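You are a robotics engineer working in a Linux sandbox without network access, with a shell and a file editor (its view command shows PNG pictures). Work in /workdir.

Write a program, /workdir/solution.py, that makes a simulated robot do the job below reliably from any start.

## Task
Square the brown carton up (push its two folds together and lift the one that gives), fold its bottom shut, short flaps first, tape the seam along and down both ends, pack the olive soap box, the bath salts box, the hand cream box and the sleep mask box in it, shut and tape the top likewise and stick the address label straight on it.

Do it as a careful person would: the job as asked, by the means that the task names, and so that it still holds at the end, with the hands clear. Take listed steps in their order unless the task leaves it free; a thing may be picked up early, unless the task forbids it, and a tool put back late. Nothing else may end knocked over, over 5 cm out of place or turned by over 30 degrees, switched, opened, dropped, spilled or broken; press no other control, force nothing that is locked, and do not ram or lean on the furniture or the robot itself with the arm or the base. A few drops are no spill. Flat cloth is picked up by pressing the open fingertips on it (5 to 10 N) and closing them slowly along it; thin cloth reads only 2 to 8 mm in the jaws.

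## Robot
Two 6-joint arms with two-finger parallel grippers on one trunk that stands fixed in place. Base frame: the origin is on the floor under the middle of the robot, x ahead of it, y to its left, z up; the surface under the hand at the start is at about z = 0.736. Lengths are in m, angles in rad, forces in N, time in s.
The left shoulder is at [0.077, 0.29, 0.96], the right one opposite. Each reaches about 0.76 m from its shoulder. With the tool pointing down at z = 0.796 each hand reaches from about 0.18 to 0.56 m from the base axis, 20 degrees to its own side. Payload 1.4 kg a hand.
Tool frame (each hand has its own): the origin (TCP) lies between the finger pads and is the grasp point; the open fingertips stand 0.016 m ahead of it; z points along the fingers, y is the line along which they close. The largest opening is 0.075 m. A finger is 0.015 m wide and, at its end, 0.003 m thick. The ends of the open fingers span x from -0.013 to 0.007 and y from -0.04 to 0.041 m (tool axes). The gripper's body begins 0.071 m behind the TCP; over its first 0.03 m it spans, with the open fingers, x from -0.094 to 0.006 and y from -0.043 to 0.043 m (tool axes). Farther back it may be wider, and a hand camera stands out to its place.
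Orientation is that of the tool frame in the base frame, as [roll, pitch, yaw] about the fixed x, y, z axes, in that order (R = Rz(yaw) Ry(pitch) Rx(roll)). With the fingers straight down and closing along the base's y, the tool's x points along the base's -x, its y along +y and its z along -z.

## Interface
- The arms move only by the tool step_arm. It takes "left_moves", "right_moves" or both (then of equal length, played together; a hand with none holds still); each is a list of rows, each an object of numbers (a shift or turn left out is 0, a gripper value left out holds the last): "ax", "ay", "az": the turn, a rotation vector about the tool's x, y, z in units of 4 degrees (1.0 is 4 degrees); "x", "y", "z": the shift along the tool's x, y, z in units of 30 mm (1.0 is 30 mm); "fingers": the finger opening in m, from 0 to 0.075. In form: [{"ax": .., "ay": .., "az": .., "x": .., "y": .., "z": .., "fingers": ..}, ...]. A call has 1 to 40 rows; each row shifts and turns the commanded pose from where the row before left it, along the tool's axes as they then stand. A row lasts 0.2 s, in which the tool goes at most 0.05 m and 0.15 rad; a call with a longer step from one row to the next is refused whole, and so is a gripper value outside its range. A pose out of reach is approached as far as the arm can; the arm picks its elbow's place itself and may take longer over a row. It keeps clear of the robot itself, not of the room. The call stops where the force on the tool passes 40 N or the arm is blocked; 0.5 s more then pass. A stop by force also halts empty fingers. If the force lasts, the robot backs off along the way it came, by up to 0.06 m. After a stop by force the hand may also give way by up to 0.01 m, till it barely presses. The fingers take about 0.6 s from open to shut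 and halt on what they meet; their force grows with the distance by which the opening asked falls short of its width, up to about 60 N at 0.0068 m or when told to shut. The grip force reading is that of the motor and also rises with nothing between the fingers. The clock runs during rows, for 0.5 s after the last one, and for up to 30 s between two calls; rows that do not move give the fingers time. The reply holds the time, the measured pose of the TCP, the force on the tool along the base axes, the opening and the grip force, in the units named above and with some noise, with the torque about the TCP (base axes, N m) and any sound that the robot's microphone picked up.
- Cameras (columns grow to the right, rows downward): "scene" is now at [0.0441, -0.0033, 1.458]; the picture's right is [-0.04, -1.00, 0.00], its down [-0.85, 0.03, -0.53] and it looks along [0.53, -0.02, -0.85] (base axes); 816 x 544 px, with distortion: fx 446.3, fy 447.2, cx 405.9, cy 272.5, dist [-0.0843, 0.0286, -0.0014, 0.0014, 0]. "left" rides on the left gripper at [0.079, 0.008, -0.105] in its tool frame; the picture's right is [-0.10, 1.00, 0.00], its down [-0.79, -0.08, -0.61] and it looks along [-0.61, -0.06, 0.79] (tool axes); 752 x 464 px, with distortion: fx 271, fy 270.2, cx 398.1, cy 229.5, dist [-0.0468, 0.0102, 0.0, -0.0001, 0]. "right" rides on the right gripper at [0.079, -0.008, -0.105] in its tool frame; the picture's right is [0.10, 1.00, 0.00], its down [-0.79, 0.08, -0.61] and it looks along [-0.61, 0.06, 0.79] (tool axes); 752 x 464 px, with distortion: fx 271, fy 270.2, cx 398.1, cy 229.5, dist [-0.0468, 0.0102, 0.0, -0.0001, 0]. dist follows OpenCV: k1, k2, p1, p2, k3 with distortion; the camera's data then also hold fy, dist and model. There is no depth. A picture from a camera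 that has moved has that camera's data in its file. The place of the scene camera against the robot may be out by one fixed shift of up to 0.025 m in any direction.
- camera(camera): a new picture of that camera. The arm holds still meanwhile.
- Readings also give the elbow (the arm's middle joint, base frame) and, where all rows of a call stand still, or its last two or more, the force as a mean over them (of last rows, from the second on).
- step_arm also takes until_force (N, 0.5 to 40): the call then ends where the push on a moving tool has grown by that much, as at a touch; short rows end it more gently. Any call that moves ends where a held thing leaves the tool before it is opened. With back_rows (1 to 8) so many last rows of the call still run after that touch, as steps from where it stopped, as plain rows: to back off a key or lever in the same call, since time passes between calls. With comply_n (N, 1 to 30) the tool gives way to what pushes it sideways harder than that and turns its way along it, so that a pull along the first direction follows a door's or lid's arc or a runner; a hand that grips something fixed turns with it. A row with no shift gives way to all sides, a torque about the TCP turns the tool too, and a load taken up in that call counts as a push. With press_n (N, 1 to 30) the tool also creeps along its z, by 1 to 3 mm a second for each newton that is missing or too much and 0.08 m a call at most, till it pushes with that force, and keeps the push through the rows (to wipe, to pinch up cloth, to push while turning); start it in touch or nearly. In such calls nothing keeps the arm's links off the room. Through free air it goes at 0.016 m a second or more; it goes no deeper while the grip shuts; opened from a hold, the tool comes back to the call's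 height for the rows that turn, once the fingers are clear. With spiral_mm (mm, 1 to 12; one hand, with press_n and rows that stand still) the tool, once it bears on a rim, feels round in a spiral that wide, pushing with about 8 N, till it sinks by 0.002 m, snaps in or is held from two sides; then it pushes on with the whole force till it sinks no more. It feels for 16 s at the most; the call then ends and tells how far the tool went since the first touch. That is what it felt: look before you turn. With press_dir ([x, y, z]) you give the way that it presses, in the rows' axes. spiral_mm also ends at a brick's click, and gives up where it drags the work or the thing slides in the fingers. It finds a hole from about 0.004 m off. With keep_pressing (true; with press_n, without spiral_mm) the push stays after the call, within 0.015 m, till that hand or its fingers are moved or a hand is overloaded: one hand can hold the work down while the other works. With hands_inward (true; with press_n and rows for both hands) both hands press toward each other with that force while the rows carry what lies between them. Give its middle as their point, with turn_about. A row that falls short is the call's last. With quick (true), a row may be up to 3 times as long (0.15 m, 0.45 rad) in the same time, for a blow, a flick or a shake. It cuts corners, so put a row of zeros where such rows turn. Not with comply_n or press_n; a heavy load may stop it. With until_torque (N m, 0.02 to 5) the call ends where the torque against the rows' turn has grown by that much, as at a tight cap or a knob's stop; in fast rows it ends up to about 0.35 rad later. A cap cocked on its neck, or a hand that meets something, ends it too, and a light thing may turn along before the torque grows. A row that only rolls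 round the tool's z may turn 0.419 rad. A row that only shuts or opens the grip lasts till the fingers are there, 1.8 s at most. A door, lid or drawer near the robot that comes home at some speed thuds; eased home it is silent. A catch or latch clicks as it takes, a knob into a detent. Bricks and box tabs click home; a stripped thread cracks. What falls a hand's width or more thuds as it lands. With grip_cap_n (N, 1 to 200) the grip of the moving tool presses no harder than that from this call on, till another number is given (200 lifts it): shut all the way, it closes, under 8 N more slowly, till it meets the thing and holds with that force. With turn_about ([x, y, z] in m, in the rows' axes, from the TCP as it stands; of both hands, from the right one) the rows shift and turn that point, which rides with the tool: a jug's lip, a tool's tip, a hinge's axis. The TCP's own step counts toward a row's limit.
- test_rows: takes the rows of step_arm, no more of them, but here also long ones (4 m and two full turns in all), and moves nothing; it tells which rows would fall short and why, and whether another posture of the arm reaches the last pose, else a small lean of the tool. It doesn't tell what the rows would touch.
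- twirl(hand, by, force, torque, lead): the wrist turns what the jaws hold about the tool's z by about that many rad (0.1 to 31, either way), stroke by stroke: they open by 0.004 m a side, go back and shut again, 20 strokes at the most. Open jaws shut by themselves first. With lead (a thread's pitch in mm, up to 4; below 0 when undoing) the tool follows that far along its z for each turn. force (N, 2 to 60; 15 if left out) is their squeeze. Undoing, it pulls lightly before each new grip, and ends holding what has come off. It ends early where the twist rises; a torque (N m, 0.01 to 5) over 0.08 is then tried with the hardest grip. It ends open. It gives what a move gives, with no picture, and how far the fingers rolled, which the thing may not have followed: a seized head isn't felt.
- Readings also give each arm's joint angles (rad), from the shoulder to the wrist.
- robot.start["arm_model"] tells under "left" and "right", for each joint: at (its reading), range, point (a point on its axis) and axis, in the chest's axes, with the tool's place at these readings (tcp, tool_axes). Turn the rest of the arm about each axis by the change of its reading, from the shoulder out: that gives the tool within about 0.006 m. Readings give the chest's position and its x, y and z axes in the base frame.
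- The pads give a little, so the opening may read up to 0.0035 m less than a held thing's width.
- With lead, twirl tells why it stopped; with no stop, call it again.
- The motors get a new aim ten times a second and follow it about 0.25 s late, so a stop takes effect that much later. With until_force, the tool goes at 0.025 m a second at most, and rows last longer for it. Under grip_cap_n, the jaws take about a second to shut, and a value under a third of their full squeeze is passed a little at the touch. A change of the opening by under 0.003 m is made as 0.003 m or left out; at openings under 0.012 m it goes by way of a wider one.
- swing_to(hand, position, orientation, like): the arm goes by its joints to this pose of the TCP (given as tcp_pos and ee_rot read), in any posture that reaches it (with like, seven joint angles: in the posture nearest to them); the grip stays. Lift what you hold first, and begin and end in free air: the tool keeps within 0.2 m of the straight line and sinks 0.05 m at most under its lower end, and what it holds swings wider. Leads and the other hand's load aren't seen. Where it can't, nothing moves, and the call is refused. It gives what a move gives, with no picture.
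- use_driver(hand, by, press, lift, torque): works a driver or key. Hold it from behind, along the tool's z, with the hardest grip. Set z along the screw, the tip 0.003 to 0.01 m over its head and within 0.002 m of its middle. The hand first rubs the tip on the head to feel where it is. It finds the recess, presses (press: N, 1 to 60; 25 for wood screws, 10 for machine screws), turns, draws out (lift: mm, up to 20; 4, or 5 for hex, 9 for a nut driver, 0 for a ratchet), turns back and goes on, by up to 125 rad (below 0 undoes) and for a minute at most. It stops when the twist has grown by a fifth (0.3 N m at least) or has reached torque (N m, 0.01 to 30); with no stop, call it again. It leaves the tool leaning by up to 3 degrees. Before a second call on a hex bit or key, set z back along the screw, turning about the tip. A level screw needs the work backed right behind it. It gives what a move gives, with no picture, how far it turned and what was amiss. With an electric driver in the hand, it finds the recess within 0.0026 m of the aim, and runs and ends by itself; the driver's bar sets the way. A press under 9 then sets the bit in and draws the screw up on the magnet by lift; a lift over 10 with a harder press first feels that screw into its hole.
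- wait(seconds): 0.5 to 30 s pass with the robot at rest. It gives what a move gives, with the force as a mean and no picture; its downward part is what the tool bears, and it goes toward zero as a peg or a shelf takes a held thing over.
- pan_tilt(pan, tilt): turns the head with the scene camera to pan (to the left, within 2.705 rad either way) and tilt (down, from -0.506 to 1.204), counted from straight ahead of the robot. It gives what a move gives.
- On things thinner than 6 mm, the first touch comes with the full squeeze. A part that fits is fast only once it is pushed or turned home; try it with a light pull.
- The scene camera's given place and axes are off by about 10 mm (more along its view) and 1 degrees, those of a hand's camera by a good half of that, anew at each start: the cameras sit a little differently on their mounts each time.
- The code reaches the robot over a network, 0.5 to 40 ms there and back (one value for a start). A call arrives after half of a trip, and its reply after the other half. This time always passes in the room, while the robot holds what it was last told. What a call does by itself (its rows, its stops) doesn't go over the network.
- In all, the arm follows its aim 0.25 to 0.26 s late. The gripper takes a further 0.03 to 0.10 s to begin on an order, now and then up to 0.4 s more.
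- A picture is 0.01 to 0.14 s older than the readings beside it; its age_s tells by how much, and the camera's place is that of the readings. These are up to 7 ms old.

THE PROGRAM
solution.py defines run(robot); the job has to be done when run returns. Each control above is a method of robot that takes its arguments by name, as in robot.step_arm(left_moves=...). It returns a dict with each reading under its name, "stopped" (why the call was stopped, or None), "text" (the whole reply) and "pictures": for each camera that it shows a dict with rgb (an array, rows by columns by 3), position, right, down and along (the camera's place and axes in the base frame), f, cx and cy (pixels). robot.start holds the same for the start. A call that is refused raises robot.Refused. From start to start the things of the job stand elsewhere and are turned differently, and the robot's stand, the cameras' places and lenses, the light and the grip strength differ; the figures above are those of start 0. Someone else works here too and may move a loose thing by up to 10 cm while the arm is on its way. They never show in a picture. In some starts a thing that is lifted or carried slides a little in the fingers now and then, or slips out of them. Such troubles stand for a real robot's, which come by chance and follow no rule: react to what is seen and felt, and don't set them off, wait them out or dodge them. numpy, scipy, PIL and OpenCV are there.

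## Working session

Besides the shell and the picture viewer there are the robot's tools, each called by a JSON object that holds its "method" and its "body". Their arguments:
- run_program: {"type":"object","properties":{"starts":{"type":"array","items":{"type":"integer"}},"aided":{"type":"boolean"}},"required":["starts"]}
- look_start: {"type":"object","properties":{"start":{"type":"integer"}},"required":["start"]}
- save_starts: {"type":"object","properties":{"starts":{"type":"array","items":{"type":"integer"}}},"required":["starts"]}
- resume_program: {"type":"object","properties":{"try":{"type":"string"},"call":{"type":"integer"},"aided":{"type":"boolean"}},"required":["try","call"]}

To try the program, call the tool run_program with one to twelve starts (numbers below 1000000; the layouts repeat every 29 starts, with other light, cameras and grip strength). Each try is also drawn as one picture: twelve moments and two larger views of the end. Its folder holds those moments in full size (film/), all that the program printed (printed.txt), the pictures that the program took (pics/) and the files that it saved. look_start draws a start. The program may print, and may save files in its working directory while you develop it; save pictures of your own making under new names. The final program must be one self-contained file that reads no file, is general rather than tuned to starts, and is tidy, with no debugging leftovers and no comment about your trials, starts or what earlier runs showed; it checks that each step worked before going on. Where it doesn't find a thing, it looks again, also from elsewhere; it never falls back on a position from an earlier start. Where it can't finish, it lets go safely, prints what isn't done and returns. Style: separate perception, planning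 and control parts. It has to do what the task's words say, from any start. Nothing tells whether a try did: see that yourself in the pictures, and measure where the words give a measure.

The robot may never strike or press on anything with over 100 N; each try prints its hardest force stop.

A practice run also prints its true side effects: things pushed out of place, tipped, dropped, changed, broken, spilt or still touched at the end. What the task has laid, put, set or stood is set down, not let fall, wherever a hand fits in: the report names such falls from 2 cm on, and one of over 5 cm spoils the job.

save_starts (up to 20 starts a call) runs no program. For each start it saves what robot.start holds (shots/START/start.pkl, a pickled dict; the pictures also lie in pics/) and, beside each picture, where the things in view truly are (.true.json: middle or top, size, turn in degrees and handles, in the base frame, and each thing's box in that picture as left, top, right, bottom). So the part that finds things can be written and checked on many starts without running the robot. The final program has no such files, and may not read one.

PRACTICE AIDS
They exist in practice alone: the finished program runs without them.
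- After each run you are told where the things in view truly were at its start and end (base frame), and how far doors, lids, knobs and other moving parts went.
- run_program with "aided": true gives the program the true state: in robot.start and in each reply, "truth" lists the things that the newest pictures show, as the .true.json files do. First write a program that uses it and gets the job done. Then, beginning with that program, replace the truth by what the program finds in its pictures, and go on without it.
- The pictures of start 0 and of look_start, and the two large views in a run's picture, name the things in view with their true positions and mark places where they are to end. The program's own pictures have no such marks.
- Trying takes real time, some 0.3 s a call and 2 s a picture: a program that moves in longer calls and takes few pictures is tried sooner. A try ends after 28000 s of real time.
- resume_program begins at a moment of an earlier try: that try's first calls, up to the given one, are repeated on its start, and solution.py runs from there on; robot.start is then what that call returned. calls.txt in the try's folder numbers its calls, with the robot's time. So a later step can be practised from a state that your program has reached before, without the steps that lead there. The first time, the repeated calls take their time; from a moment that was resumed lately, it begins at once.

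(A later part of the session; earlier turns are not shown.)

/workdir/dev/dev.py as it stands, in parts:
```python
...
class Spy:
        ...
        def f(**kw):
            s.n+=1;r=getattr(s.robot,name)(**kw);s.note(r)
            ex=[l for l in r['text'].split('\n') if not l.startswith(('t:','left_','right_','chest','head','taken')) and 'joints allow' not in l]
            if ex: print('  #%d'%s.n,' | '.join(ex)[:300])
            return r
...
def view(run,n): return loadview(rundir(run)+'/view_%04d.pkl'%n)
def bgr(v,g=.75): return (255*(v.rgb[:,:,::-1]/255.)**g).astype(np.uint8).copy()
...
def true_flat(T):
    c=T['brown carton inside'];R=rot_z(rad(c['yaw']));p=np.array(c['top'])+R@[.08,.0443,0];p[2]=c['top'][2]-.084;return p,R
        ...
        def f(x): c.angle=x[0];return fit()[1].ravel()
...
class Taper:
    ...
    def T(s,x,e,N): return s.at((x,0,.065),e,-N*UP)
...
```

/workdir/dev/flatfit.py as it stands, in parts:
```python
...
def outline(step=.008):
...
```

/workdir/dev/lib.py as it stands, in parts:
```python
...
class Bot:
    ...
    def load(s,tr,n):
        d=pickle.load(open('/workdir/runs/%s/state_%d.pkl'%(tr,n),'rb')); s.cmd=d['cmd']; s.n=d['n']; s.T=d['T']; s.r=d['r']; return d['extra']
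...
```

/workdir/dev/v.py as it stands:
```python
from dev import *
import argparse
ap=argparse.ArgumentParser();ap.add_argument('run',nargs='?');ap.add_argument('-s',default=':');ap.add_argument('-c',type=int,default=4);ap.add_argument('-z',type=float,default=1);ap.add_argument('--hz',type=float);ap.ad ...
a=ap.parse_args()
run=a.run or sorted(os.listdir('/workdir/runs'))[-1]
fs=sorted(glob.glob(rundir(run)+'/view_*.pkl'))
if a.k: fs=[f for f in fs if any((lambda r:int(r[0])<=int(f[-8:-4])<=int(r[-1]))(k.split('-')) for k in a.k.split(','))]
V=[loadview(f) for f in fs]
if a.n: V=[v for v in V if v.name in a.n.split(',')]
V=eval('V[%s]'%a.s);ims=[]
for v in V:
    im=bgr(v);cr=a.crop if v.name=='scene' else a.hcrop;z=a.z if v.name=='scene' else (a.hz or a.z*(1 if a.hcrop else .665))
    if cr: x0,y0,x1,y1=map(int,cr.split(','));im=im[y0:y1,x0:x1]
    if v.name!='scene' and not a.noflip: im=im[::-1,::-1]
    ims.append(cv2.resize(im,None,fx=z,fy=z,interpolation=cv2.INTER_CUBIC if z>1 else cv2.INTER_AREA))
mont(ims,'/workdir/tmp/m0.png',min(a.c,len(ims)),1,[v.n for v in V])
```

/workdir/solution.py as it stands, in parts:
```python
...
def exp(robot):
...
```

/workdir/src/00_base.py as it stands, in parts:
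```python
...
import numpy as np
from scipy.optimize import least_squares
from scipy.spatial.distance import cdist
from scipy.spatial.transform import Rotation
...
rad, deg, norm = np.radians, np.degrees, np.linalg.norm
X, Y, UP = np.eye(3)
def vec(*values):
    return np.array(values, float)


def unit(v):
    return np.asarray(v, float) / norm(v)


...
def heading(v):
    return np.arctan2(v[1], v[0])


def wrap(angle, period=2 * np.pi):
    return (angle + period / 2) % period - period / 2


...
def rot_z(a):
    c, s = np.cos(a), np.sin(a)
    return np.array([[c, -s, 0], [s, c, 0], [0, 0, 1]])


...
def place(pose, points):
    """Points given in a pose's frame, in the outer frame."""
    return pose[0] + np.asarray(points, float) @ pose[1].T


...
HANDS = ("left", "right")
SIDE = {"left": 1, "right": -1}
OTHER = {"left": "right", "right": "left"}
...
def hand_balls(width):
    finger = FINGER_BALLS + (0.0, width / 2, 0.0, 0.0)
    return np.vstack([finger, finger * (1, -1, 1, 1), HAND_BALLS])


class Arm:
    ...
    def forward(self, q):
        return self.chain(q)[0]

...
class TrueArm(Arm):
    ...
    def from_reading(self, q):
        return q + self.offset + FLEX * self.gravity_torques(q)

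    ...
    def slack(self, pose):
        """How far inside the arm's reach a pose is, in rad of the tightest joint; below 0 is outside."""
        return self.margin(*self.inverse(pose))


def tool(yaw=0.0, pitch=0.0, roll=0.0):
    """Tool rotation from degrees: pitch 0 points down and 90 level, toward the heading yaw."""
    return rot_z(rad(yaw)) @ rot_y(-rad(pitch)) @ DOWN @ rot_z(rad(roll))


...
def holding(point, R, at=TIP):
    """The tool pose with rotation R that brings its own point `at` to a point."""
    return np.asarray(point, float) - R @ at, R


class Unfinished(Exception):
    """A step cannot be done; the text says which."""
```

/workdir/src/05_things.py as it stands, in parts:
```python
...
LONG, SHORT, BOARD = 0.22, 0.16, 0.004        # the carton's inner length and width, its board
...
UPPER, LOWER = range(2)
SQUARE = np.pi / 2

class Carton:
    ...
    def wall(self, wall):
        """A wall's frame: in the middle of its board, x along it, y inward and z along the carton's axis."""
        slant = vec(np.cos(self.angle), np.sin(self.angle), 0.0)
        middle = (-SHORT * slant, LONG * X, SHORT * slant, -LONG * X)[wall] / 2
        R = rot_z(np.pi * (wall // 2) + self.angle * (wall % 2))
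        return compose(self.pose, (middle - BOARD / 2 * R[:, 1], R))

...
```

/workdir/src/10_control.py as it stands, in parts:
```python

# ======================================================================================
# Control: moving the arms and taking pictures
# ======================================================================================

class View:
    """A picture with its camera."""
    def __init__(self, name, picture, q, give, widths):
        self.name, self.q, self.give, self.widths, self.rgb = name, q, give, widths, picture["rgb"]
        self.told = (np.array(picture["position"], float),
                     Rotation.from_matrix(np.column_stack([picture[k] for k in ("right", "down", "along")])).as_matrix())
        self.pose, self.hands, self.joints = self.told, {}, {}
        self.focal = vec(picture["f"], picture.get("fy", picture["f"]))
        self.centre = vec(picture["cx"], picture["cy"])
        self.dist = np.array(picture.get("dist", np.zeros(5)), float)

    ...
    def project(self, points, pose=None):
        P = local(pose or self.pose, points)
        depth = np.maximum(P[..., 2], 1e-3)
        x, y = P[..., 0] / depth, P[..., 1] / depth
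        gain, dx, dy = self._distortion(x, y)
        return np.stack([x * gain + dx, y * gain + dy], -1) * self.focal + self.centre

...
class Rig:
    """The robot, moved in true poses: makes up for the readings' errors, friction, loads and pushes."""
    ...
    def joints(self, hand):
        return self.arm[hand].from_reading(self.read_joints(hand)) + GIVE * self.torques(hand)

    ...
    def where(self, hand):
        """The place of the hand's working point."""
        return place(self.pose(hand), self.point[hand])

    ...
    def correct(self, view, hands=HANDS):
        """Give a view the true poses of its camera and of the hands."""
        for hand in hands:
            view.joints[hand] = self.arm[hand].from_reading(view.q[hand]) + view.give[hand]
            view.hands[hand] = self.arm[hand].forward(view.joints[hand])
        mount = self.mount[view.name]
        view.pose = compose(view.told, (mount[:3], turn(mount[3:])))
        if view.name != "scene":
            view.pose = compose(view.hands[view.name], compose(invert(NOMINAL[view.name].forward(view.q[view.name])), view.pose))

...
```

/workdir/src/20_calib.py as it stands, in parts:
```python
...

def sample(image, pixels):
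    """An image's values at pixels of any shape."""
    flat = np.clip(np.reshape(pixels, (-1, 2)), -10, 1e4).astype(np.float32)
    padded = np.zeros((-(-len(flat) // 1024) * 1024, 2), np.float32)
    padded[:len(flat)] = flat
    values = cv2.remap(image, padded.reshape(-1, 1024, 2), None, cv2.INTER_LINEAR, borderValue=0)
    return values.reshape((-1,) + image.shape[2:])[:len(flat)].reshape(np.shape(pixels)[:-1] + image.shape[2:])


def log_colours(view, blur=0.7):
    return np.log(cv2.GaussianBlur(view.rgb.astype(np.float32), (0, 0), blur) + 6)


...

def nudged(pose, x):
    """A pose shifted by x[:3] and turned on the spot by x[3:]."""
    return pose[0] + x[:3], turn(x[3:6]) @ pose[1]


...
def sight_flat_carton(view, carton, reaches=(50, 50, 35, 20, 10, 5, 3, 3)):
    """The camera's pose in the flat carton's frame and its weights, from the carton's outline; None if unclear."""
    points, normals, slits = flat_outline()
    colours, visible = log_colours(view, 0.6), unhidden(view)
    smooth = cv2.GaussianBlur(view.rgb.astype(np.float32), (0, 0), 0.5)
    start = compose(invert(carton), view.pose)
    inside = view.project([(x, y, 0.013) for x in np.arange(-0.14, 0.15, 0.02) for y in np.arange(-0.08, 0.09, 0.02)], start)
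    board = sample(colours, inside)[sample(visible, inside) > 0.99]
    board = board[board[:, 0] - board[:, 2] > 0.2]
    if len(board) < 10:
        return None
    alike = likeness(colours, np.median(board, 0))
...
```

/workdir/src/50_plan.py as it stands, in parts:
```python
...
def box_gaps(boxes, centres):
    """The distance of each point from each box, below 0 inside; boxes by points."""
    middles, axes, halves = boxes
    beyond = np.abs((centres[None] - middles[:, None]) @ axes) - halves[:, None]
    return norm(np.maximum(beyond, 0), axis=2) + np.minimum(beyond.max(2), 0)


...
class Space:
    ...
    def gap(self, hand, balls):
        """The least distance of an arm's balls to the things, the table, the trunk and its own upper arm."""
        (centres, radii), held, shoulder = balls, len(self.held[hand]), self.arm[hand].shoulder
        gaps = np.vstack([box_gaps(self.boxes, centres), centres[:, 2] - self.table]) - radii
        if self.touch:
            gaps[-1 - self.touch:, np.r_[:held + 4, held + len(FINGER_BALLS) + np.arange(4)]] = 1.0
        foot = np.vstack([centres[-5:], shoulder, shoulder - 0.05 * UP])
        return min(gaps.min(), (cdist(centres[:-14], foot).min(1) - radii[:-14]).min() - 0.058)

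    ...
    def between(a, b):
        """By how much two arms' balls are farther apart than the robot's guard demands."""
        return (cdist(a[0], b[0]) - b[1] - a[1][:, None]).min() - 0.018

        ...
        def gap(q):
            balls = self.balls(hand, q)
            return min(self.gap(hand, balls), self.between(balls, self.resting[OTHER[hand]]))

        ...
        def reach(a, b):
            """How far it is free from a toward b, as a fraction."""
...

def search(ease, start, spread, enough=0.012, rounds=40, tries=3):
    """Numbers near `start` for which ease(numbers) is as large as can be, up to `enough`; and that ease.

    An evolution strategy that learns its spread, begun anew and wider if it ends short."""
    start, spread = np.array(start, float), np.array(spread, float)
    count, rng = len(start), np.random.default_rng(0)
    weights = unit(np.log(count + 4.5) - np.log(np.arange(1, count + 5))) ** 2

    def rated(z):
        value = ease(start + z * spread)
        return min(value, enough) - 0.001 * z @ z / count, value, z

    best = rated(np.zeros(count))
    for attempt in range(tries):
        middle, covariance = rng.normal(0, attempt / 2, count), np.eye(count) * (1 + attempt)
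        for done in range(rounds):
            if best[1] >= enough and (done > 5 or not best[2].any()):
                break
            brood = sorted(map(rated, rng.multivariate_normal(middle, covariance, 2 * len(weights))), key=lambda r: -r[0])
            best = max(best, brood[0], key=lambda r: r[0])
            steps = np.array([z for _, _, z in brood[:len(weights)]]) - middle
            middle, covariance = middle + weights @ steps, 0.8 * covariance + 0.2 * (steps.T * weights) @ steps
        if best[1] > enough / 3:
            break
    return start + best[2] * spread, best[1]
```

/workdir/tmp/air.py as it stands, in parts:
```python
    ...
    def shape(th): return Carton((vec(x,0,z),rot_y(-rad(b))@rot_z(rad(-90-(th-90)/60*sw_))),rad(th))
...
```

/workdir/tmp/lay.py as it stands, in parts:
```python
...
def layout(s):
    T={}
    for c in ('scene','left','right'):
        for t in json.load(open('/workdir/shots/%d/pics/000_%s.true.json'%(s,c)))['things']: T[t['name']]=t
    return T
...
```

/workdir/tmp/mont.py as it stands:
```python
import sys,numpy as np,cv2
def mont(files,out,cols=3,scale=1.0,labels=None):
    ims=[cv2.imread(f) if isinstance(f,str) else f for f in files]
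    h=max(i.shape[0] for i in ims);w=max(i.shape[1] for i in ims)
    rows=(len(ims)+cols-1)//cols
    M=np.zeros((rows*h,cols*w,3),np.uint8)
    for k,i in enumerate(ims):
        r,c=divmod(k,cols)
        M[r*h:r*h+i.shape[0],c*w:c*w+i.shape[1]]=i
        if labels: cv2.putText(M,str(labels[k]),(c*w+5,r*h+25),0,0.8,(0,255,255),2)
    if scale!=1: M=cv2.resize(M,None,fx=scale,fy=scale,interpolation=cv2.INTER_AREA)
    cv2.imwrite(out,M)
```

{"method": "resume_program", "body": {"try": "057_start14", "call": 314, "aided": true}}

```text
start 14: the program ran to its end; ended at 634 s after 28 calls; force stops 0; side effects: none; picture: runs/058_start14/film.png
truly, at the start (base frame, m): brown carton middle [0.415, -0.135, 0.743], turned -92.0 degrees; olive soap box middle [0.365, 0.076, 0.757], turned 79.0 degrees; brown carton inside top [0.371, -0.133, 0.824], turned -92.0 degrees; bath salts box middle [0.437, 0.221, 0.763], turned 77.0 degrees; hand cream box middle [0.474, 0.082, 0.757], turned 60.0 degrees; sleep mask box middle [0.337, 0.208, 0.755], turned 159.0 degrees; address label middle [0.608, 0.067, 0.816], turned -90.0 degrees; brown carton left bottom flap middle [0.329, -0.101, 0.749], turned to 0.0 degrees (shut 90.0, open 0.0); brown carton front bottom flap middle [0.324, -0.131, 0.743], turned to 0.0 degrees (shut 90.0, open 0.0); brown carton left wall middle [0.416, -0.104, 0.749], turned to 2.0 degrees (shut 90.0, open 0.0); brown carton back bottom flap middle [0.318, -0.291, 0.752], turned to 0.0 degrees (shut 90.0, open 0.0); brown carton back wall middle [0.409, -0.294, 0.752], turned to 178.0 degrees (shut 90.0, open 0.0); brown carton left top flap middle [0.504, -0.108, 0.749], turned to 0.0 degrees (shut 90.0, open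 0.0); twine spool middle [0.407, 0.32, 0.786], turned -87.0 degrees; brown carton front top flap middle [0.507, -0.138, 0.743], turned to 0.0 degrees (shut 90.0, open 0.0); brown carton back top flap middle [0.5, -0.298, 0.752], turned to 0.0 degrees (shut 90.0, open 0.0)
truly, at the end (base frame, m): brown carton middle [0.341, -0.17, 0.872], turned -95.0 degrees; olive soap box middle [0.365, 0.076, 0.757], turned 79.0 degrees; brown carton inside top [0.422, -0.177, 0.917], turned -95.0 degrees; bath salts box middle [0.437, 0.221, 0.763], turned 77.0 degrees; sleep mask box middle [0.337, 0.208, 0.755], turned 159.0 degrees; address label middle [0.402, -0.162, 0.925], turned 180.0 degrees; brown carton right bottom flap middle [0.417, -0.251, 0.919], turned to 89.9 degrees (shut 90.0, open 0.0); brown carton left bottom flap middle [0.427, -0.109, 0.919], turned to 89.9 degrees (shut 90.0, open 0.0); brown carton left wall middle [0.432, -0.069, 0.872], turned to 87.6 degrees (shut 90.0, open 0.0); brown carton right wall middle [0.412, -0.292, 0.872], turned to 87.6 degrees (shut 90.0, open 0.0); brown carton front bottom flap middle [0.381, -0.173, 0.923], turned to 90.2 degrees (shut 90.0, open 0.0); brown carton back bottom flap middle [0.463, -0.187, 0.923], turned to 90.2 degrees (shut 90.0, open 0.0); brown carton left top flap middle [0.432, -0.07, 0.785], turned to 1.4 degrees (shut 90.0, open 0.0); brown carton back wall middle [0.503, -0.19, 0.872], turned to 92.4 degrees (shut 90.0, open 0.0); brown carton right top flap middle [0.412, -0.291, 0.785], turned to 1.4 degrees (shut 90.0, open 0.0); brown carton front top flap middle [0.342, -0.17, 0.781], turned to 1.5 degrees (shut 90.0, open 0.0)
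truly, parts that move: brown carton left bottom flap turns from 90 (shut) to 0 (open) degrees: 0 at the start, 0 to 89.9 on the way, 89.9 at the end; brown carton front bottom flap turns from 90 (shut) to 0 (open) degrees: 0 at the start, 0 to 90.2 on the way, 90.2 at the end; brown carton left wall turns from 90 (shut) to 0 (open) degrees: 2 at the start, 2 to 87.6 on the way, 87.6 at the end; brown carton back bottom flap turns from 90 (shut) to 0 (open) degrees: 0 at the start, 0 to 90.2 on the way, 90.2 at the end; brown carton back wall turns from 90 (shut) to 0 (open) degrees: 178 at the start, 92.4 to 178 on the way, 92.4 at the end; brown carton left top flap turns from 90 (shut) to 0 (open) degrees: 0 at the start, 0 to 1.5 on the way, 1.4 at the end; brown carton front top flap turns from 90 (shut) to 0 (open) degrees: 0 at the start, 0 to 1.5 on the way, 1.5 at the end; brown carton back top flap turns from 90 (shut) to 0 (open) degrees: 0 at the start, 0 to 1.2 on the way, 1.2 at the end
0 5 2] P[0 0 0] w0.4 | r [ 0.389 -0.273  0.981] lag[ 0  0 -1] a[0 0 0] P[0 0 2] w44.8
    label [-0.003 -0.028  0.064] 179.0 4 [0.925, 0.948] []
#326  l [ 0.407 -0.129  0.934] lag[ 2  1 -3] a[0 4 2] P[0 0 0] w0.4 | r [ 0.394 -0.211  0.925] lag[0 1 2] a[0 0 0] P[ 0  0 -7] w44.8
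    label [-0.003 -0.027  0.064] 179.0 3 [0.925, 0.948] []
#327  l [ 0.407 -0.129  0.934] lag[ 2  1 -3] a[0 4 2] P[0 0 0] w0.4 | r [ 0.397 -0.187  0.925] lag[2 1 3] a[0 0 0] P[ 0  0 -7] w44.8
    label [-0.004 -0.027  0.064] 179.0 3 [0.925, 0.947] []
#329  l [ 0.406 -0.131  0.935] lag[ 1 -1 -2] a[0 4 2] P[-1  1  0] w14.4 | r [ 0.397 -0.187  0.924] lag[2 1 2] a[1 0 0] P[ 0  0 -7] w44.8
    label [-0.004 -0.028  0.061] 179.0 0 [0.925, 0.942] []
!! slack left -0.17 [ 0.403 -0.079  0.951] [  38.   18.  114.    4.   44. -127.]
#331  l [ 0.407 -0.089  0.933] lag[ -1   4 -10] a[1 9 5] P[-1  1  1] w14.4 | r [ 0.397 -0.187  0.924] lag[2 1 2] a[1 0 0] P[ 0  0 -7] w44.8
    label [-0.006 -0.028  0.054] 179.0 0 [0.925, 0.927] []
!! slack left -0.32 [ 0.407 -0.024  0.993] [  30.    9.  113.   20.   39. -136.]
#333  l [ 0.41  -0.029  0.967] lag[ -2   9 -18] a[ 2 17  9] P[-1  1  1] w14.4 | r [ 0.397 -0.187  0.924] lag[2 1 2] a[1 0 0] P[ 0  0 -7] w44.8
    label [-0.006 -0.028  0.054] 179.0 0 [0.925, 0.927] []
#334  l [ 0.41  -0.03   0.968] lag[ -2   9 -17] a[ 2 17 10] P[-1  1  1] w14.4 | r [ 0.399 -0.161  0.925] lag[2 2 3] a[0 0 0] P[ 0  0 -7] w44.8
    label [-0.006 -0.028  0.054] 179.0 0 [0.925, 0.927] []
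#335  l [ 0.41  -0.03   0.968] lag[ -2   9 -17] a[ 2 17 10] P[-1  1  1] w14.4 | r [ 0.4   -0.141  0.925] lag[2 2 3] a[0 0 0] P[ 0  0 -7] w44.8
    label [-0.006 -0.029  0.054] 179.0 0 [0.925, 0.927] []
#336  l [ 0.41  -0.03   0.968] lag[ -2   9 -17] a[ 2 17 10] P[-1  1  1] w14.4 | r [ 0.401 -0.121  0.925] lag[2 2 3] a[1 0 0] P[ 0  0 -7] w44.8
    label [-0.006 -0.029  0.053] 180.0 0 [0.925, 0.926] []
#338  l [ 0.41  -0.03   0.968] lag[ -2   9 -17] a[ 2 17 10] P[-1  1  1] w14.4 | r [ 0.386 -0.292  1.002] lag[-1  1  0] a[0 0 0] P[0 0 2] w44.8
    label [-0.006 -0.03   0.053] 180.0 0 [0.925, 0.926] []
#339  l [ 0.41  -0.03   0.968] lag[ -2   9 -17] a[ 2 17 10] P[-1  1  1] w14.4 | r [ 0.386 -0.292  1.002] lag[-1  1  0] a[0 0 0] P[0 0 2] w44.8
    label [-0.006 -0.03   0.053] 180.0 0 [0.925, 0.926] []
#341  l [ 0.41  -0.03   0.968] lag[ -2   9 -17] a[ 2 17 10] P[-1  1  1] w14.4 | r [ 0.386 -0.292  1.002] lag[-1  1  0] a[0 0 0] P[0 0 2] w44.8
    label [-0.006 -0.03   0.053] 180.0 0 [0.925, 0.926] []
```

```bash
cd /workdir && python3 dev/v.py -c 3 --hcrop 200,60,600,400 --hz 1.1 --crop 300,80,600,340 -z 1.45
```

```text
(no output)
```

View /workdir/tmp/m0.png

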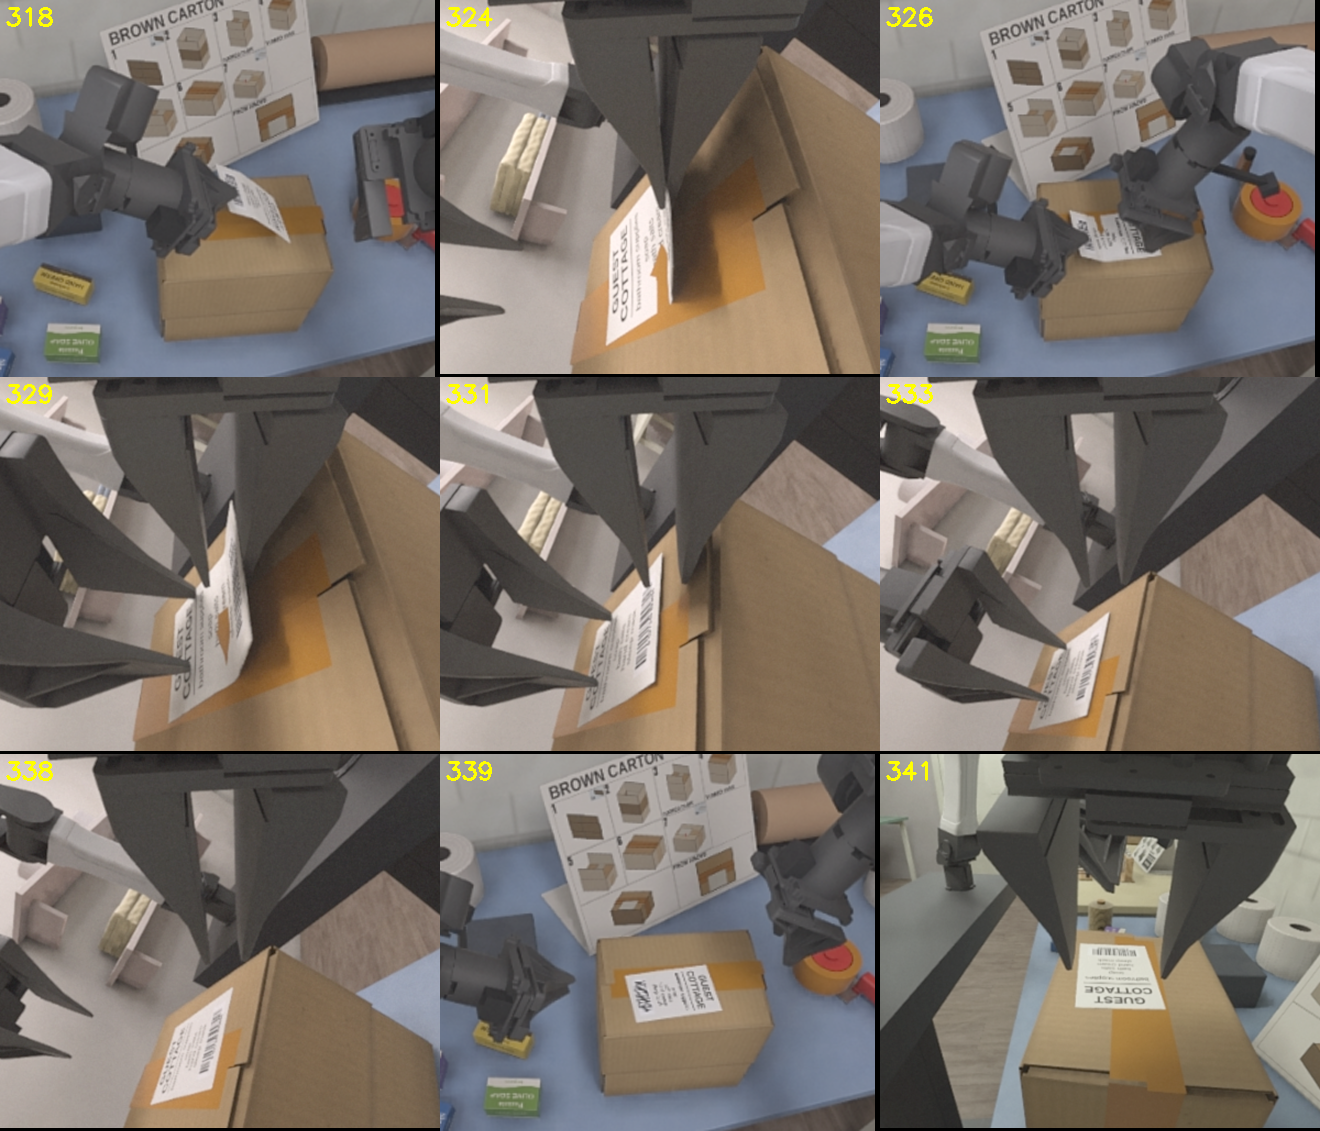

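```bash
cd /workdir && cat > tmp/col.py <<'E'
import sys; sys.path.insert(0,'/workdir/dev')
from dev import *
from lay import layout
def chroma(c): return np.stack([c.mean(-1),c[...,0]-c[...,2],c[...,1]-(c[...,0]+c[...,2])/2],-1)
for s in range(0,29):
    st=pickle.load(open('/workdir/shots/%d/start.pkl'%s,'rb'));v=View('scene',st['pictures']['scene'],0,0,0);T=layout(s);F=true_flat(T);C=chroma(log_colours(v))
    g=sample(C,v.project([(x,y,F[0][2]) for x in np.arange(.35,.65,.01) for y in np.arange(-.3,.3,.01)]))
    k=cv2.GaussianBlur(np.histogram(g[:,1],np.arange(-1.5,1.5,.02))[0].astype(np.float32)[None],(0,0),2)[0];i=next(i for i in range(1,148) if k[i]>k[i-1] and k[i]>=k[i+1] and k[i]>.25*k.max());t=np.median(g[abs(g[:,1]-(-1.49+.02*i))<.08],0)
    c=sample(C,v.project(place(F,[(x,y,.012) for x in np.arange(-.17,.17,.01) for y in np.arange(-.11,.11,.01)])));c=np.median(c[c[:,1]>np.percentile(c[:,1],95)-.15],0)
    w=C.reshape(-1,3);w=np.median(w[w[:,0]>np.percentile(w[:,0],98)],0)
    print(s,int(v.focal[0]),np.round(t,2),'carton',np.round(c-t,2),'white',np.round(w-t,2),np.round(st['left_tcp_pos'],2),np.round(st['right_tcp_pos'],2))
E
python3 tmp/col.py; python3 -c "
import pickle;s=pickle.load(open('/workdir/shots/3/start.pkl','rb'));print(s.keys());print(s['text'][-400:])"
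```

```text
0 446 [ 4.62 -0.2  -0.06] carton [-0.05  0.7   0.06] white [0.71 0.22 0.02] [0.31 0.12 0.95] [ 0.35 -0.17  0.95]
1 335 [ 4.9  -0.16 -0.01] carton [-0.19  0.68  0.01] white [ 0.53  0.19 -0.03] [0.31 0.13 0.97] [ 0.34 -0.19  0.95]
2 384 [ 4.71 -0.21 -0.03] carton [-0.21  0.77  0.05] white [ 0.66  0.24 -0.01] [0.36 0.18 0.96] [ 0.26 -0.06  0.96]
3 383 [ 4.8  -0.02  0.09] carton [-0.09  0.63  0.07] white [ 0.66  0.15 -0.01] [0.38 0.44 0.95] [ 0.31 -0.24  1.01]
4 409 [ 4.63 -0.22 -0.02] carton [-0.08  0.64  0.05] white [0.74 0.22 0.01] [0.32 0.1  0.96] [ 0.29 -0.16  0.98]
5 363 [ 4.48 -0.11  0.01] carton [0.07 0.65 0.03] white [ 0.9   0.19 -0.02] [0.24 0.49 0.97] [ 0.27 -0.06  0.97]
6 363 [ 4.71 -0.08  0.06] carton [0.07 0.62 0.02] white [ 0.76  0.18 -0.02] [0.27 0.46 0.96] [ 0.3  -0.15  1.  ]
7 409 [ 4.68 -0.1   0.01] carton [0.   0.69 0.08] white [0.8  0.18 0.  ] [0.34 0.2  0.96] [ 0.32 -0.1   0.96]
8 415 [ 4.69 -0.17  0.1 ] carton [-0.08  0.73 -0.01] white [ 0.6   0.27 -0.05] [0.29 0.43 1.  ] [ 0.32 -0.23  0.95]
9 356 [ 4.52 -0.18  0.  ] carton [-0.08  0.63  0.02] white [ 0.65  0.19 -0.02] [0.3  0.39 0.96] [ 0.32 -0.31  0.96]
10 343 [ 4.88 -0.07  0.06] carton [-0.25  0.7   0.02] white [ 0.54  0.18 -0.04] [0.29 0.43 0.98] [ 0.28 -0.18  1.03]
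11 405 [ 4.74 -0.25  0.02] carton [-0.22  0.76  0.02] white [ 0.56  0.25 -0.04] [0.27 0.45 1.01] [ 0.35 -0.17  0.95]
12 342 [ 4.47 -0.1   0.05] carton [-0.02  0.6  -0.  ] white [ 0.78  0.15 -0.02] [0.28 0.43 1.  ] [ 0.3  -0.14  0.99]
13 340 [ 4.54 -0.18 -0.01] carton [-0.03  0.79  0.11] white [0.83 0.21 0.01] [0.32 0.23 0.99] [ 0.27 -0.02  0.95]
14 347 [ 4.61 -0.31 -0.04] carton [-0.08  0.83  0.1 ] white [0.7  0.3  0.01] [0.29 0.16 1.02] [ 0.31 -0.12  0.98]
15 372 [ 4.85 -0.18 -0.07] carton [-0.27  0.76  0.06] white [0.51 0.26 0.01] [0.29 0.42 0.96] [ 0.34 -0.2   0.96]
16 431 [ 4.5  -0.11  0.01] carton [-0.09  0.62 -0.01] white [ 0.83  0.18 -0.03] [0.35 0.18 0.95] [ 0.31 -0.12  0.95]
17 362 [ 4.71  0.   -0.02] carton [-0.1   0.71  0.03] white [ 0.65  0.19 -0.03] [0.3  0.39 0.95] [ 0.29 -0.26  1.  ]
18 424 [ 4.71 -0.12  0.04] carton [-0.29  0.66 -0.  ] white [ 0.55  0.19 -0.04] [0.32 0.1  0.96] [ 0.31 -0.13  0.96]
19 377 [ 4.6  -0.1  -0.06] carton [-0.1   0.67  0.1 ] white [0.72 0.21 0.03] [0.27 0.45 0.95] [ 0.3  -0.14  1.01]
20 349 [ 4.77 -0.07  0.01] carton [-0.17  0.66  0.02] white [ 0.58  0.22 -0.  ] [0.33 0.52 0.95] [ 0.35 -0.18  0.95]
21 397 [ 4.61 -0.35 -0.07] carton [-0.22  0.7   0.1 ] white [0.68 0.23 0.04] [0.29 0.26 1.01] [ 0.27 -0.03  0.95]
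22 338 [ 4.85 -0.3   0.01] carton [-0.15  0.78  0.04] white [0.63 0.27 0.03] [0.35 0.18 0.95] [ 0.31 -0.12  0.99]
23 347 [ 4.92 -0.14 -0.06] carton [-0.16  0.67  0.08] white [0.6  0.17 0.03] [0.26 0.46 0.96] [ 0.3  -0.13  0.99]
24 406 [ 4.67 -0.33 -0.01] carton [-0.33  0.68  0.03] white [0.63 0.25 0.01] [0.31 0.25 0.99] [ 0.27 -0.05  0.95]
25 456 [ 4.56 -0.25  0.04] carton [-0.08  0.79  0.08] white [0.72 0.26 0.  ] [0.29 0.43 0.99] [ 0.35 -0.19  0.95]
26 436 [ 4.75 -0.15  0.03] carton [-0.09  0.6   0.05] white [0.74 0.17 0.01] [0.36 0.15 0.95] [ 0.26 -0.08  0.99]
27 351 [ 4.65 -0.16 -0.01] carton [-0.2   0.62  0.05] white [0.61 0.2  0.02] [0.35 0.48 0.95] [ 0.32 -0.22  0.98]
28 333 [ 4.51 -0.07  0.01] carton [-0.06  0.71  0.03] white [ 0.77  0.25 -0.01] [0.29 0.42 0.96] [ 0.29 -0.17  1.02]
dict_keys(['stopped', 'text', 't', 'left_tcp_pos', 'left_ee_rot', 'left_ft_force', 'left_moment', 'left_grip_width', 'left_grip_force', 'left_joint angles', 'left_elbow', 'right_tcp_pos', 'right_ee_rot', 'right_ft_force', 'right_moment', 'right_grip_width', 'right_grip_force', 'right_joint angles', 'right_elbow', 'chest position', 'chest axes', 'head pan, tilt', 'pictures', 'arm_model'])
86]
right_ee_rot: [3.136, -0.002, -3.141]
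right_ft_force: [0.5, -0.8, -0.2]
right_moment: [-0.02, 0.01, 0.0]
right_grip_width: 0.0749
right_grip_force: 0.0
right_joint angles: [0.202, 0.129, 0.0, 1.574, 1.438, 1.566, 0.202]
right_elbow: [0.113, -0.289, 1.2222]
chest position: [-0.0001, 0.0, 0.96]
chest axes: [[1.0, -0.0001, 0.0], [0.0001, 1.0, 0.0], [0.0, 0.0, 1.0]]
head pan, tilt: [-0.244, 1.011]
```

```bash
cd /workdir && cp -r src tmp/src_old && cp dev/dev.py tmp/dev_old.py && python3 - <<'E'
s=open('src/20_calib.py').read()
i=s.index('def sample(');j=s.index('def nudged(')
s=s[:i]+s[j:]
s=s.replace("colours, visible = log_colours(view, 0.6), unhidden(view)","colours, visible = log_colours(view, 0.6), unhidden(view)")
open('src/30_calib.py','w').write(s)
import os;os.remove('src/20_calib.py')
s=open('src/10_control.py').read()
s=s.replace("""        self.pose, self.hands, self.joints = self.told, {}, {}
""","""        self.pose, self.hands, self.balls = self.told, {}, {}
""").replace("""            view.joints[hand] = self.arm[hand].from_reading(view.q[hand]) + view.give[hand]
            view.hands[hand] = self.arm[hand].forward(view.joints[hand])
""","""            q = self.arm[hand].from_reading(view.q[hand]) + view.give[hand]
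            view.hands[hand] = self.arm[hand].forward(q)
            if hands is HANDS:
                view.balls[hand] = self.arm[hand].balls(q, view.widths[hand])
""")
open('src/10_control.py','w').write(s)
s=open('src/50_plan.py').read()
s=s.replace("""        gaps = np.vstack([box_gaps(self.boxes, centres), centres[:, 2] - self.table]) - radii
""","""        gaps = np.vstack([self.table.clearance(centres), box_gaps(self.boxes, centres), centres[:, 2] - self.table.height]) - radii
""")
i=s.index('def search(');srch=s[i:];s=s[:i].rstrip()+'\n'
open('src/50_plan.py','w').write(s)
b=open('src/00_base.py').read()
b=b.replace('''

# ======================================================================================
# The robot's model''','\n\n'+srch+'''

# ======================================================================================
# The robot's model''').replace("from scipy.optimize","from scipy import ndimage\nfrom scipy.optimize")
open('src/00_base.py','w').write(b)
E
cat > src/20_pictures.py <<'E'


# ======================================================================================
# Perception: colours, the table and what stands on it
# ======================================================================================

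def sample(image, pixels):
    """An image's values at pixels of any shape."""
    flat = np.clip(np.reshape(pixels, (-1, 2)), -10, 1e4).astype(np.float32)
    padded = np.zeros((len(flat) // 256 * 256 + 256, 2), np.float32)
    padded[:len(flat)] = flat
    values = cv2.remap(image, padded.reshape(-1, 256, 2), None, cv2.INTER_LINEAR, borderValue=0)
    return values.reshape((-1,) + image.shape[2:])[:len(flat)].reshape(np.shape(pixels)[:-1] + image.shape[2:])


def log_colours(view, blur=0.7):
    return np.log(cv2.GaussianBlur(view.rgb.astype(np.float32), (0, 0), blur) + 6)


def shades(view, blur=0.9):
    """Brightness, warmth and greenness of each pixel, on a log scale, so that a colour cast only shifts them."""
    return log_colours(view, blur) @ np.float32([(1 / 3, 1, -0.5), (1 / 3, 0, 1), (1 / 3, -1, -0.5)])


def likeness(colours, colour, hue=0.09, light=0.35):
    """1 where log colours are like a colour, falling to 0; differences in brightness count less."""
    difference = colours - np.float32(colour)
    brightness = difference.mean(-1)
    tint = norm(difference - brightness[..., None], axis=-1)
    return np.exp(-0.5 * ((tint / hue) ** 2 + (brightness / light) ** 2)).astype(np.float32)


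def within(values, low, high, soft):
    """1 between two bounds and 0 outside, with slopes that wide."""
    return np.clip(np.minimum(values - low, high - values) / soft + 0.5, 0, 1).astype(np.float32)


def unhidden(view):
    """1 where a picture shows the room and not the arms."""
    rows, columns = view.rgb.shape[:2]
    rays = view.rays(np.stack(np.meshgrid(np.arange(1.5, columns, 4), np.arange(1.5, rows, 4)), -1))
    rays /= norm(rays, axis=-1, keepdims=True)
    mask = np.ones(rays.shape[:2], np.float32)
    for hand, (centres, radii) in view.balls.items():
        first = len(hand_balls(0)) if hand == view.name else 0
        to = centres[first:] - view.pose[0]
        mask *= (rays @ to.T < np.sqrt(np.maximum(np.sum(to ** 2, 1) - (radii[first:] + 0.006) ** 2, 0))).all(-1)
    mask = cv2.resize(mask, (columns, rows), interpolation=cv2.INTER_NEAREST)
    if view.name != "scene":
        pose, width = view.hands[view.name], view.widths[view.name]
        body = [(x, y, z) for x in (-0.09, 0.004) for y in (-0.05, 0.05) for z in (-0.09, -0.066)]
        parts = [body] + [[(x, s * (width / 2 + y), z) for x, y, z in (
            (0.012, -0.005, 0.022), (0.012, 0.011, 0.022), (0.0, 0.042, -0.06), (0.0, -0.005, -0.07),
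            (-0.08, -0.005, -0.07), (-0.015, -0.005, 0.016))] for s in (-1, 1)]
        for part in parts:
            corners = np.clip(view.project(place(pose, part)), -2000, 2000).astype(np.int32)
            cv2.fillConvexPoly(mask, cv2.convexHull(corners), 0)
    mask[:3] = mask[-3:] = mask[:, :3] = mask[:, -3:] = 0
    return mask


def plan_grid(pitch, height):
    """Points of a level grid over all that the arms reach."""
    x, y = np.meshgrid(np.arange(0.1, 1.0, pitch), np.arange(-1.0, 0.7, pitch), indexing="ij")
    return np.stack([x, y, np.full_like(x, height)], -1)


def coolest_common(values):
    """Of some shades, the coolest that is common: that of the table top."""
    bins = np.arange(-1.5, 1.5, 0.02)
    counts = ndimage.gaussian_filter1d(np.histogram(values[:, 1], bins)[0].astype(float), 2)
    peaks = (counts == ndimage.maximum_filter1d(counts, 5)) & (counts > 0.25 * counts.max())
    return np.median(values[np.abs(values[:, 1] - bins[peaks.argmax()]) < 0.1], 0)


class Picture:
    """A view with its shades counted from that of the table, which shows at some of the points `bare`."""

    def __init__(self, view, bare, usual=None):
        self.view, self.open, plain = view, unhidden(view), shades(view)
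        pixels = view.project(bare)
        values = sample(plain, pixels)[sample(self.open, pixels) > 0.99]
        self.base = coolest_common(values) if len(values) > 40 else np.zeros(3) if usual is None else usual
        self.light, self.warm, self.green = np.moveaxis(plain - np.float32(self.base), -1, 0).copy()

    def table(self):
        return within(self.warm, -0.2, 0.11, 0.04) * within(self.green, -0.08, 0.08, 0.04) * within(self.light, -0.7, 0.4, 0.1)

    def board(self):
        return within(self.warm, 0.42, 2.0, 0.2) * within(self.green, -0.15, 0.25, 0.1)


class Table:
    """The table top's height and outline, and the room that is taken by whatever stands on it."""

    CELL, LEVELS = 0.01, 30

    def __init__(self, picture, height):
        self.height, self.cells = height, plan_grid(self.CELL, height)
        seen = sample(picture.table() * picture.open, picture.view.project(self.cells)) > 0.5
        labels, _ = ndimage.label(ndimage.binary_opening(seen, np.ones((3, 3))))
        sizes = np.bincount(labels.ravel(), minlength=2)
        sizes[0] = 0
        top = (sizes > max(150, sizes.max() / 8))[labels]
        if not top.any():
            raise Unfinished("the table is not in sight")
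        self.bare = self.cells[top]
        self.outline = ConvexHull(self.bare[:, :2]).equations
        self.carve([(picture, 0 * picture.open, 0 * picture.open)])

    def inset(self, points):
        """How far inside the table's outline points are."""
        return -(np.asarray(points)[..., :2] @ self.outline[:, :2].T + self.outline[:, 2]).max(-1)

    def carve(self, sights):
        """Find the room taken by unknown things from pictures, each with its masks of flat things and of known things.

        Wherever a camera sees through to the table nothing is, and nothing floats above that."""
        behind = np.maximum.accumulate(self.inset(self.cells) > 0.03, 0)
        points = self.cells[behind][:, None] + np.outer(np.arange(self.LEVELS) + 0.8, self.CELL * UP)
        empty, known = np.zeros((2,) + points.shape[:2], bool)
        for picture, flat, things in sights:
            pixels = picture.view.project(points)
            clear = cv2.erode(np.maximum(np.float32(picture.table() > 0.5), flat) * picture.open, np.ones((5, 5)))
            empty |= sample(clear, pixels) > 0.5
            known |= sample(things * picture.open, pixels) > 0.5
        taken = np.minimum.accumulate(~empty, 1) & ~known
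        self.heights = np.zeros(behind.shape, int)
        self.heights[behind] = (taken * np.arange(1, self.LEVELS + 1)).max(1)
        self.heights = ndimage.grey_opening(self.heights, (2, 2))
        air = np.arange(self.LEVELS + 12) >= self.heights[..., None]
        self.distances = (ndimage.distance_transform_edt(air) - ndimage.distance_transform_edt(~air) - air) * self.CELL

    def clearance(self, points):
        """How far points are from the unknown things."""
        return ndimage.map_coordinates(self.distances, ((points - self.cells[0, 0]) / self.CELL - 0.8 * UP).T, order=1, mode="nearest")


def find_flat_carton(picture, table):
    """The flat carton's rough pose, or None: on the table under its middle, x from the fold beside the upper short wall."""
    pitch = 0.005
    grid = plan_grid(pitch, table.height + 0.01)
    pixels = picture.view.project(grid)
    board = sample(picture.board() * within(picture.light, -0.6, 0.4, 0.2), pixels) * (table.inset(grid) > -0.02)
    board = np.float32(np.where(sample(picture.open, pixels) > 0.5, board, 0.3))
    offsets = np.stack(np.meshgrid(*[np.arange(-54, 55) * pitch] * 2, [0.0], indexing="ij"), -1)[:, :, 0]
    best = (0.45, None)
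    for yaw in rad(np.arange(0, 180, 3)):
        beyond = (np.abs(offsets @ rot_z(yaw)) - FLAT_HALF)[..., :2].max(-1)
        inside, band = beyond < 0, (beyond > 0) & (beyond < 0.025)
        scores = cv2.filter2D(board, -1, np.float32(inside / inside.sum() - band / band.sum()))
        if scores.max() > best[0]:
            best = scores.max(), (grid[np.unravel_index(scores.argmax(), scores.shape)] - 0.01 * UP, rot_z(yaw))
    if best[1] is None:
        return None

    def slit_light(pose):
        lines = [[(x, y, 0.012) for y in np.arange(0.06, 0.115, 0.004)] for x in (SHORT - LONG) / 2 + np.arange(-0.016, 0.017, 0.001)]
        return sum(sample(picture.light, picture.view.project(place(pose, lines * vec(1, s, 1)))).mean(1).min() for s in (-1, 1))

    return min((best[1], (best[1][0], rot_z(np.pi) @ best[1][1])), key=slit_light)
E
cat >> src/50_plan.py <<'E'

    def viewpoints(self, hand, target, count, distances=(0.28, 0.48)):
        """Joint angles, as unlike each other as can be, at which a hand's camera sees a point beside its own fingers."""
        rng, found = np.random.default_rng(1), []
        eye, along, down = vec(0.079, 0.008 * SIDE[hand], -0.105), vec(-0.61, -0.06 * SIDE[hand], 0.79), vec(-0.79, 0.0, -0.61)
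        for _ in range(6000):
            R = tool(rng.uniform(-130, 130), rng.uniform(-10, 60), rng.uniform(-70, 70))
            sight = R @ unit(along + rng.uniform(-0.5, -0.2) * down + rng.uniform(-0.4, 0.4) * Y)
            pose = holding(target - rng.uniform(*distances) * sight, R, eye)
            if sight[2] < -0.5 and self.arm[hand].slack(pose) > 0.12:
                q = self.arm[hand].joints(pose)
                balls = self.balls(hand, q)
                if min(self.gap(hand, balls), self.between(balls, self.resting[OTHER[hand]])) > 0.035:
                    found.append(q)
                    if len(found) == 15 * count:
                        break
        chosen = found[:1]
        while len(chosen) < min(count, len(found)):
            chosen.append(found[cdist(found, chosen).min(1).argmax()])
        return chosen
E
sed -i 's/^from scipy.spatial.distance/from scipy.spatial import ConvexHull\nfrom scipy.spatial.distance/' src/00_base.py
sed -i 's/^SQUARE = np.pi \/ 2/SQUARE = np.pi \/ 2\nFLAT_HALF = vec((LONG + SHORT) \/ 2, LONG_HINGE + FLAP, 0.007)/' src/05_things.py
cat > tmp/t.py <<'E'
import sys,time; sys.path.insert(0,'/workdir/dev')
from dev import *
from lay import layout
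ims=[]
for s in range(29):
    st=pickle.load(open('/workdir/shots/%d/start.pkl'%s,'rb'));rig=Rig(types.SimpleNamespace(start=st))
    v=View('scene',st['pictures']['scene'],rig.home,{h:0 for h in HANDS},{h:.075 for h in HANDS});rig.correct(v);F=true_flat(layout(s))
    t0=time.time();g=plan_grid(.01,.736)[25:55,50:130].reshape(-1,3);p=Picture(v,g);t1=time.time();T=Table(p,.736);t2=time.time();f=find_flat_carton(p,T);t3=time.time()
    print(s,None if f is None else (np.round((f[0]-F[0])*1000),round(deg(wrap(heading(f[1][:,0])-heading(F[1][:,0]))))),np.round([t1-t0,t2-t1,t3-t2],2))
    im=sample(bgr(v),v.project(plan_grid(.005,.736)));H=cv2.resize(np.uint8(T.heights*8),im.shape[1::-1],interpolation=0);im[...,1]=np.where(H>0,255-H,im[...,1])
    im[np.abs(T.inset(plan_grid(.005,0)))<.003]=(0,0,255);ims.append(im[::-1,::-1][:,20:].copy())
mont(ims,'/workdir/tmp/m0.png',5,1,list(range(29)))
E
python3 tmp/t.py
```

```text
0 (array([ 12., -13.,   0.]), -1) [0.02 0.09 0.16]
1 (array([14., 47.,  5.]), -92) [0.01 0.08 0.17]
2 None [0.01 0.08 0.17]
3 None [0.01 0.07 0.16]
4 None [0.01 0.08 0.17]
5 None [0.01 0.07 0.16]
6 None [0.01 0.08 0.16]
7 None [0.01 0.07 0.16]
8 (array([11., 23., -4.]), 1) [0.01 0.08 0.16]
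9 (array([ -9.,  15., -12.]), 0) [0.01 0.08 0.16]
10 None [0.01 0.08 0.17]
11 None [0.01 0.07 0.16]
12 None [0.01 0.07 0.16]
13 None [0.01 0.06 0.16]
14 (array([ 33., -16.,  -4.]), 2) [0.01 0.08 0.17]
15 None [0.01 0.07 0.17]
16 None [0.01 0.07 0.16]
17 (array([ 3.,  9., -2.]), 1) [0.01 0.08 0.17]
18 None [0.01 0.08 0.17]
19 (array([-12.,  17.,  -5.]), -179) [0.01 0.08 0.17]
20 (array([-17., -17.,   2.]), 2) [0.01 0.08 0.17]
21 None [0.01 0.08 0.16]
22 (array([20.,  6., -1.]), -180) [0.01 0.08 0.18]
23 None [0.01 0.08 0.17]
24 None [0.01 0.08 0.17]
25 (array([-22.,  -5.,  -2.]), -179) [0.01 0.07 0.17]
26 None [0.01 0.08 0.17]
27 (array([-8., 26.,  3.]), -3) [0.01 0.09 0.17]
28 None [0.01 0.08 0.17]
```

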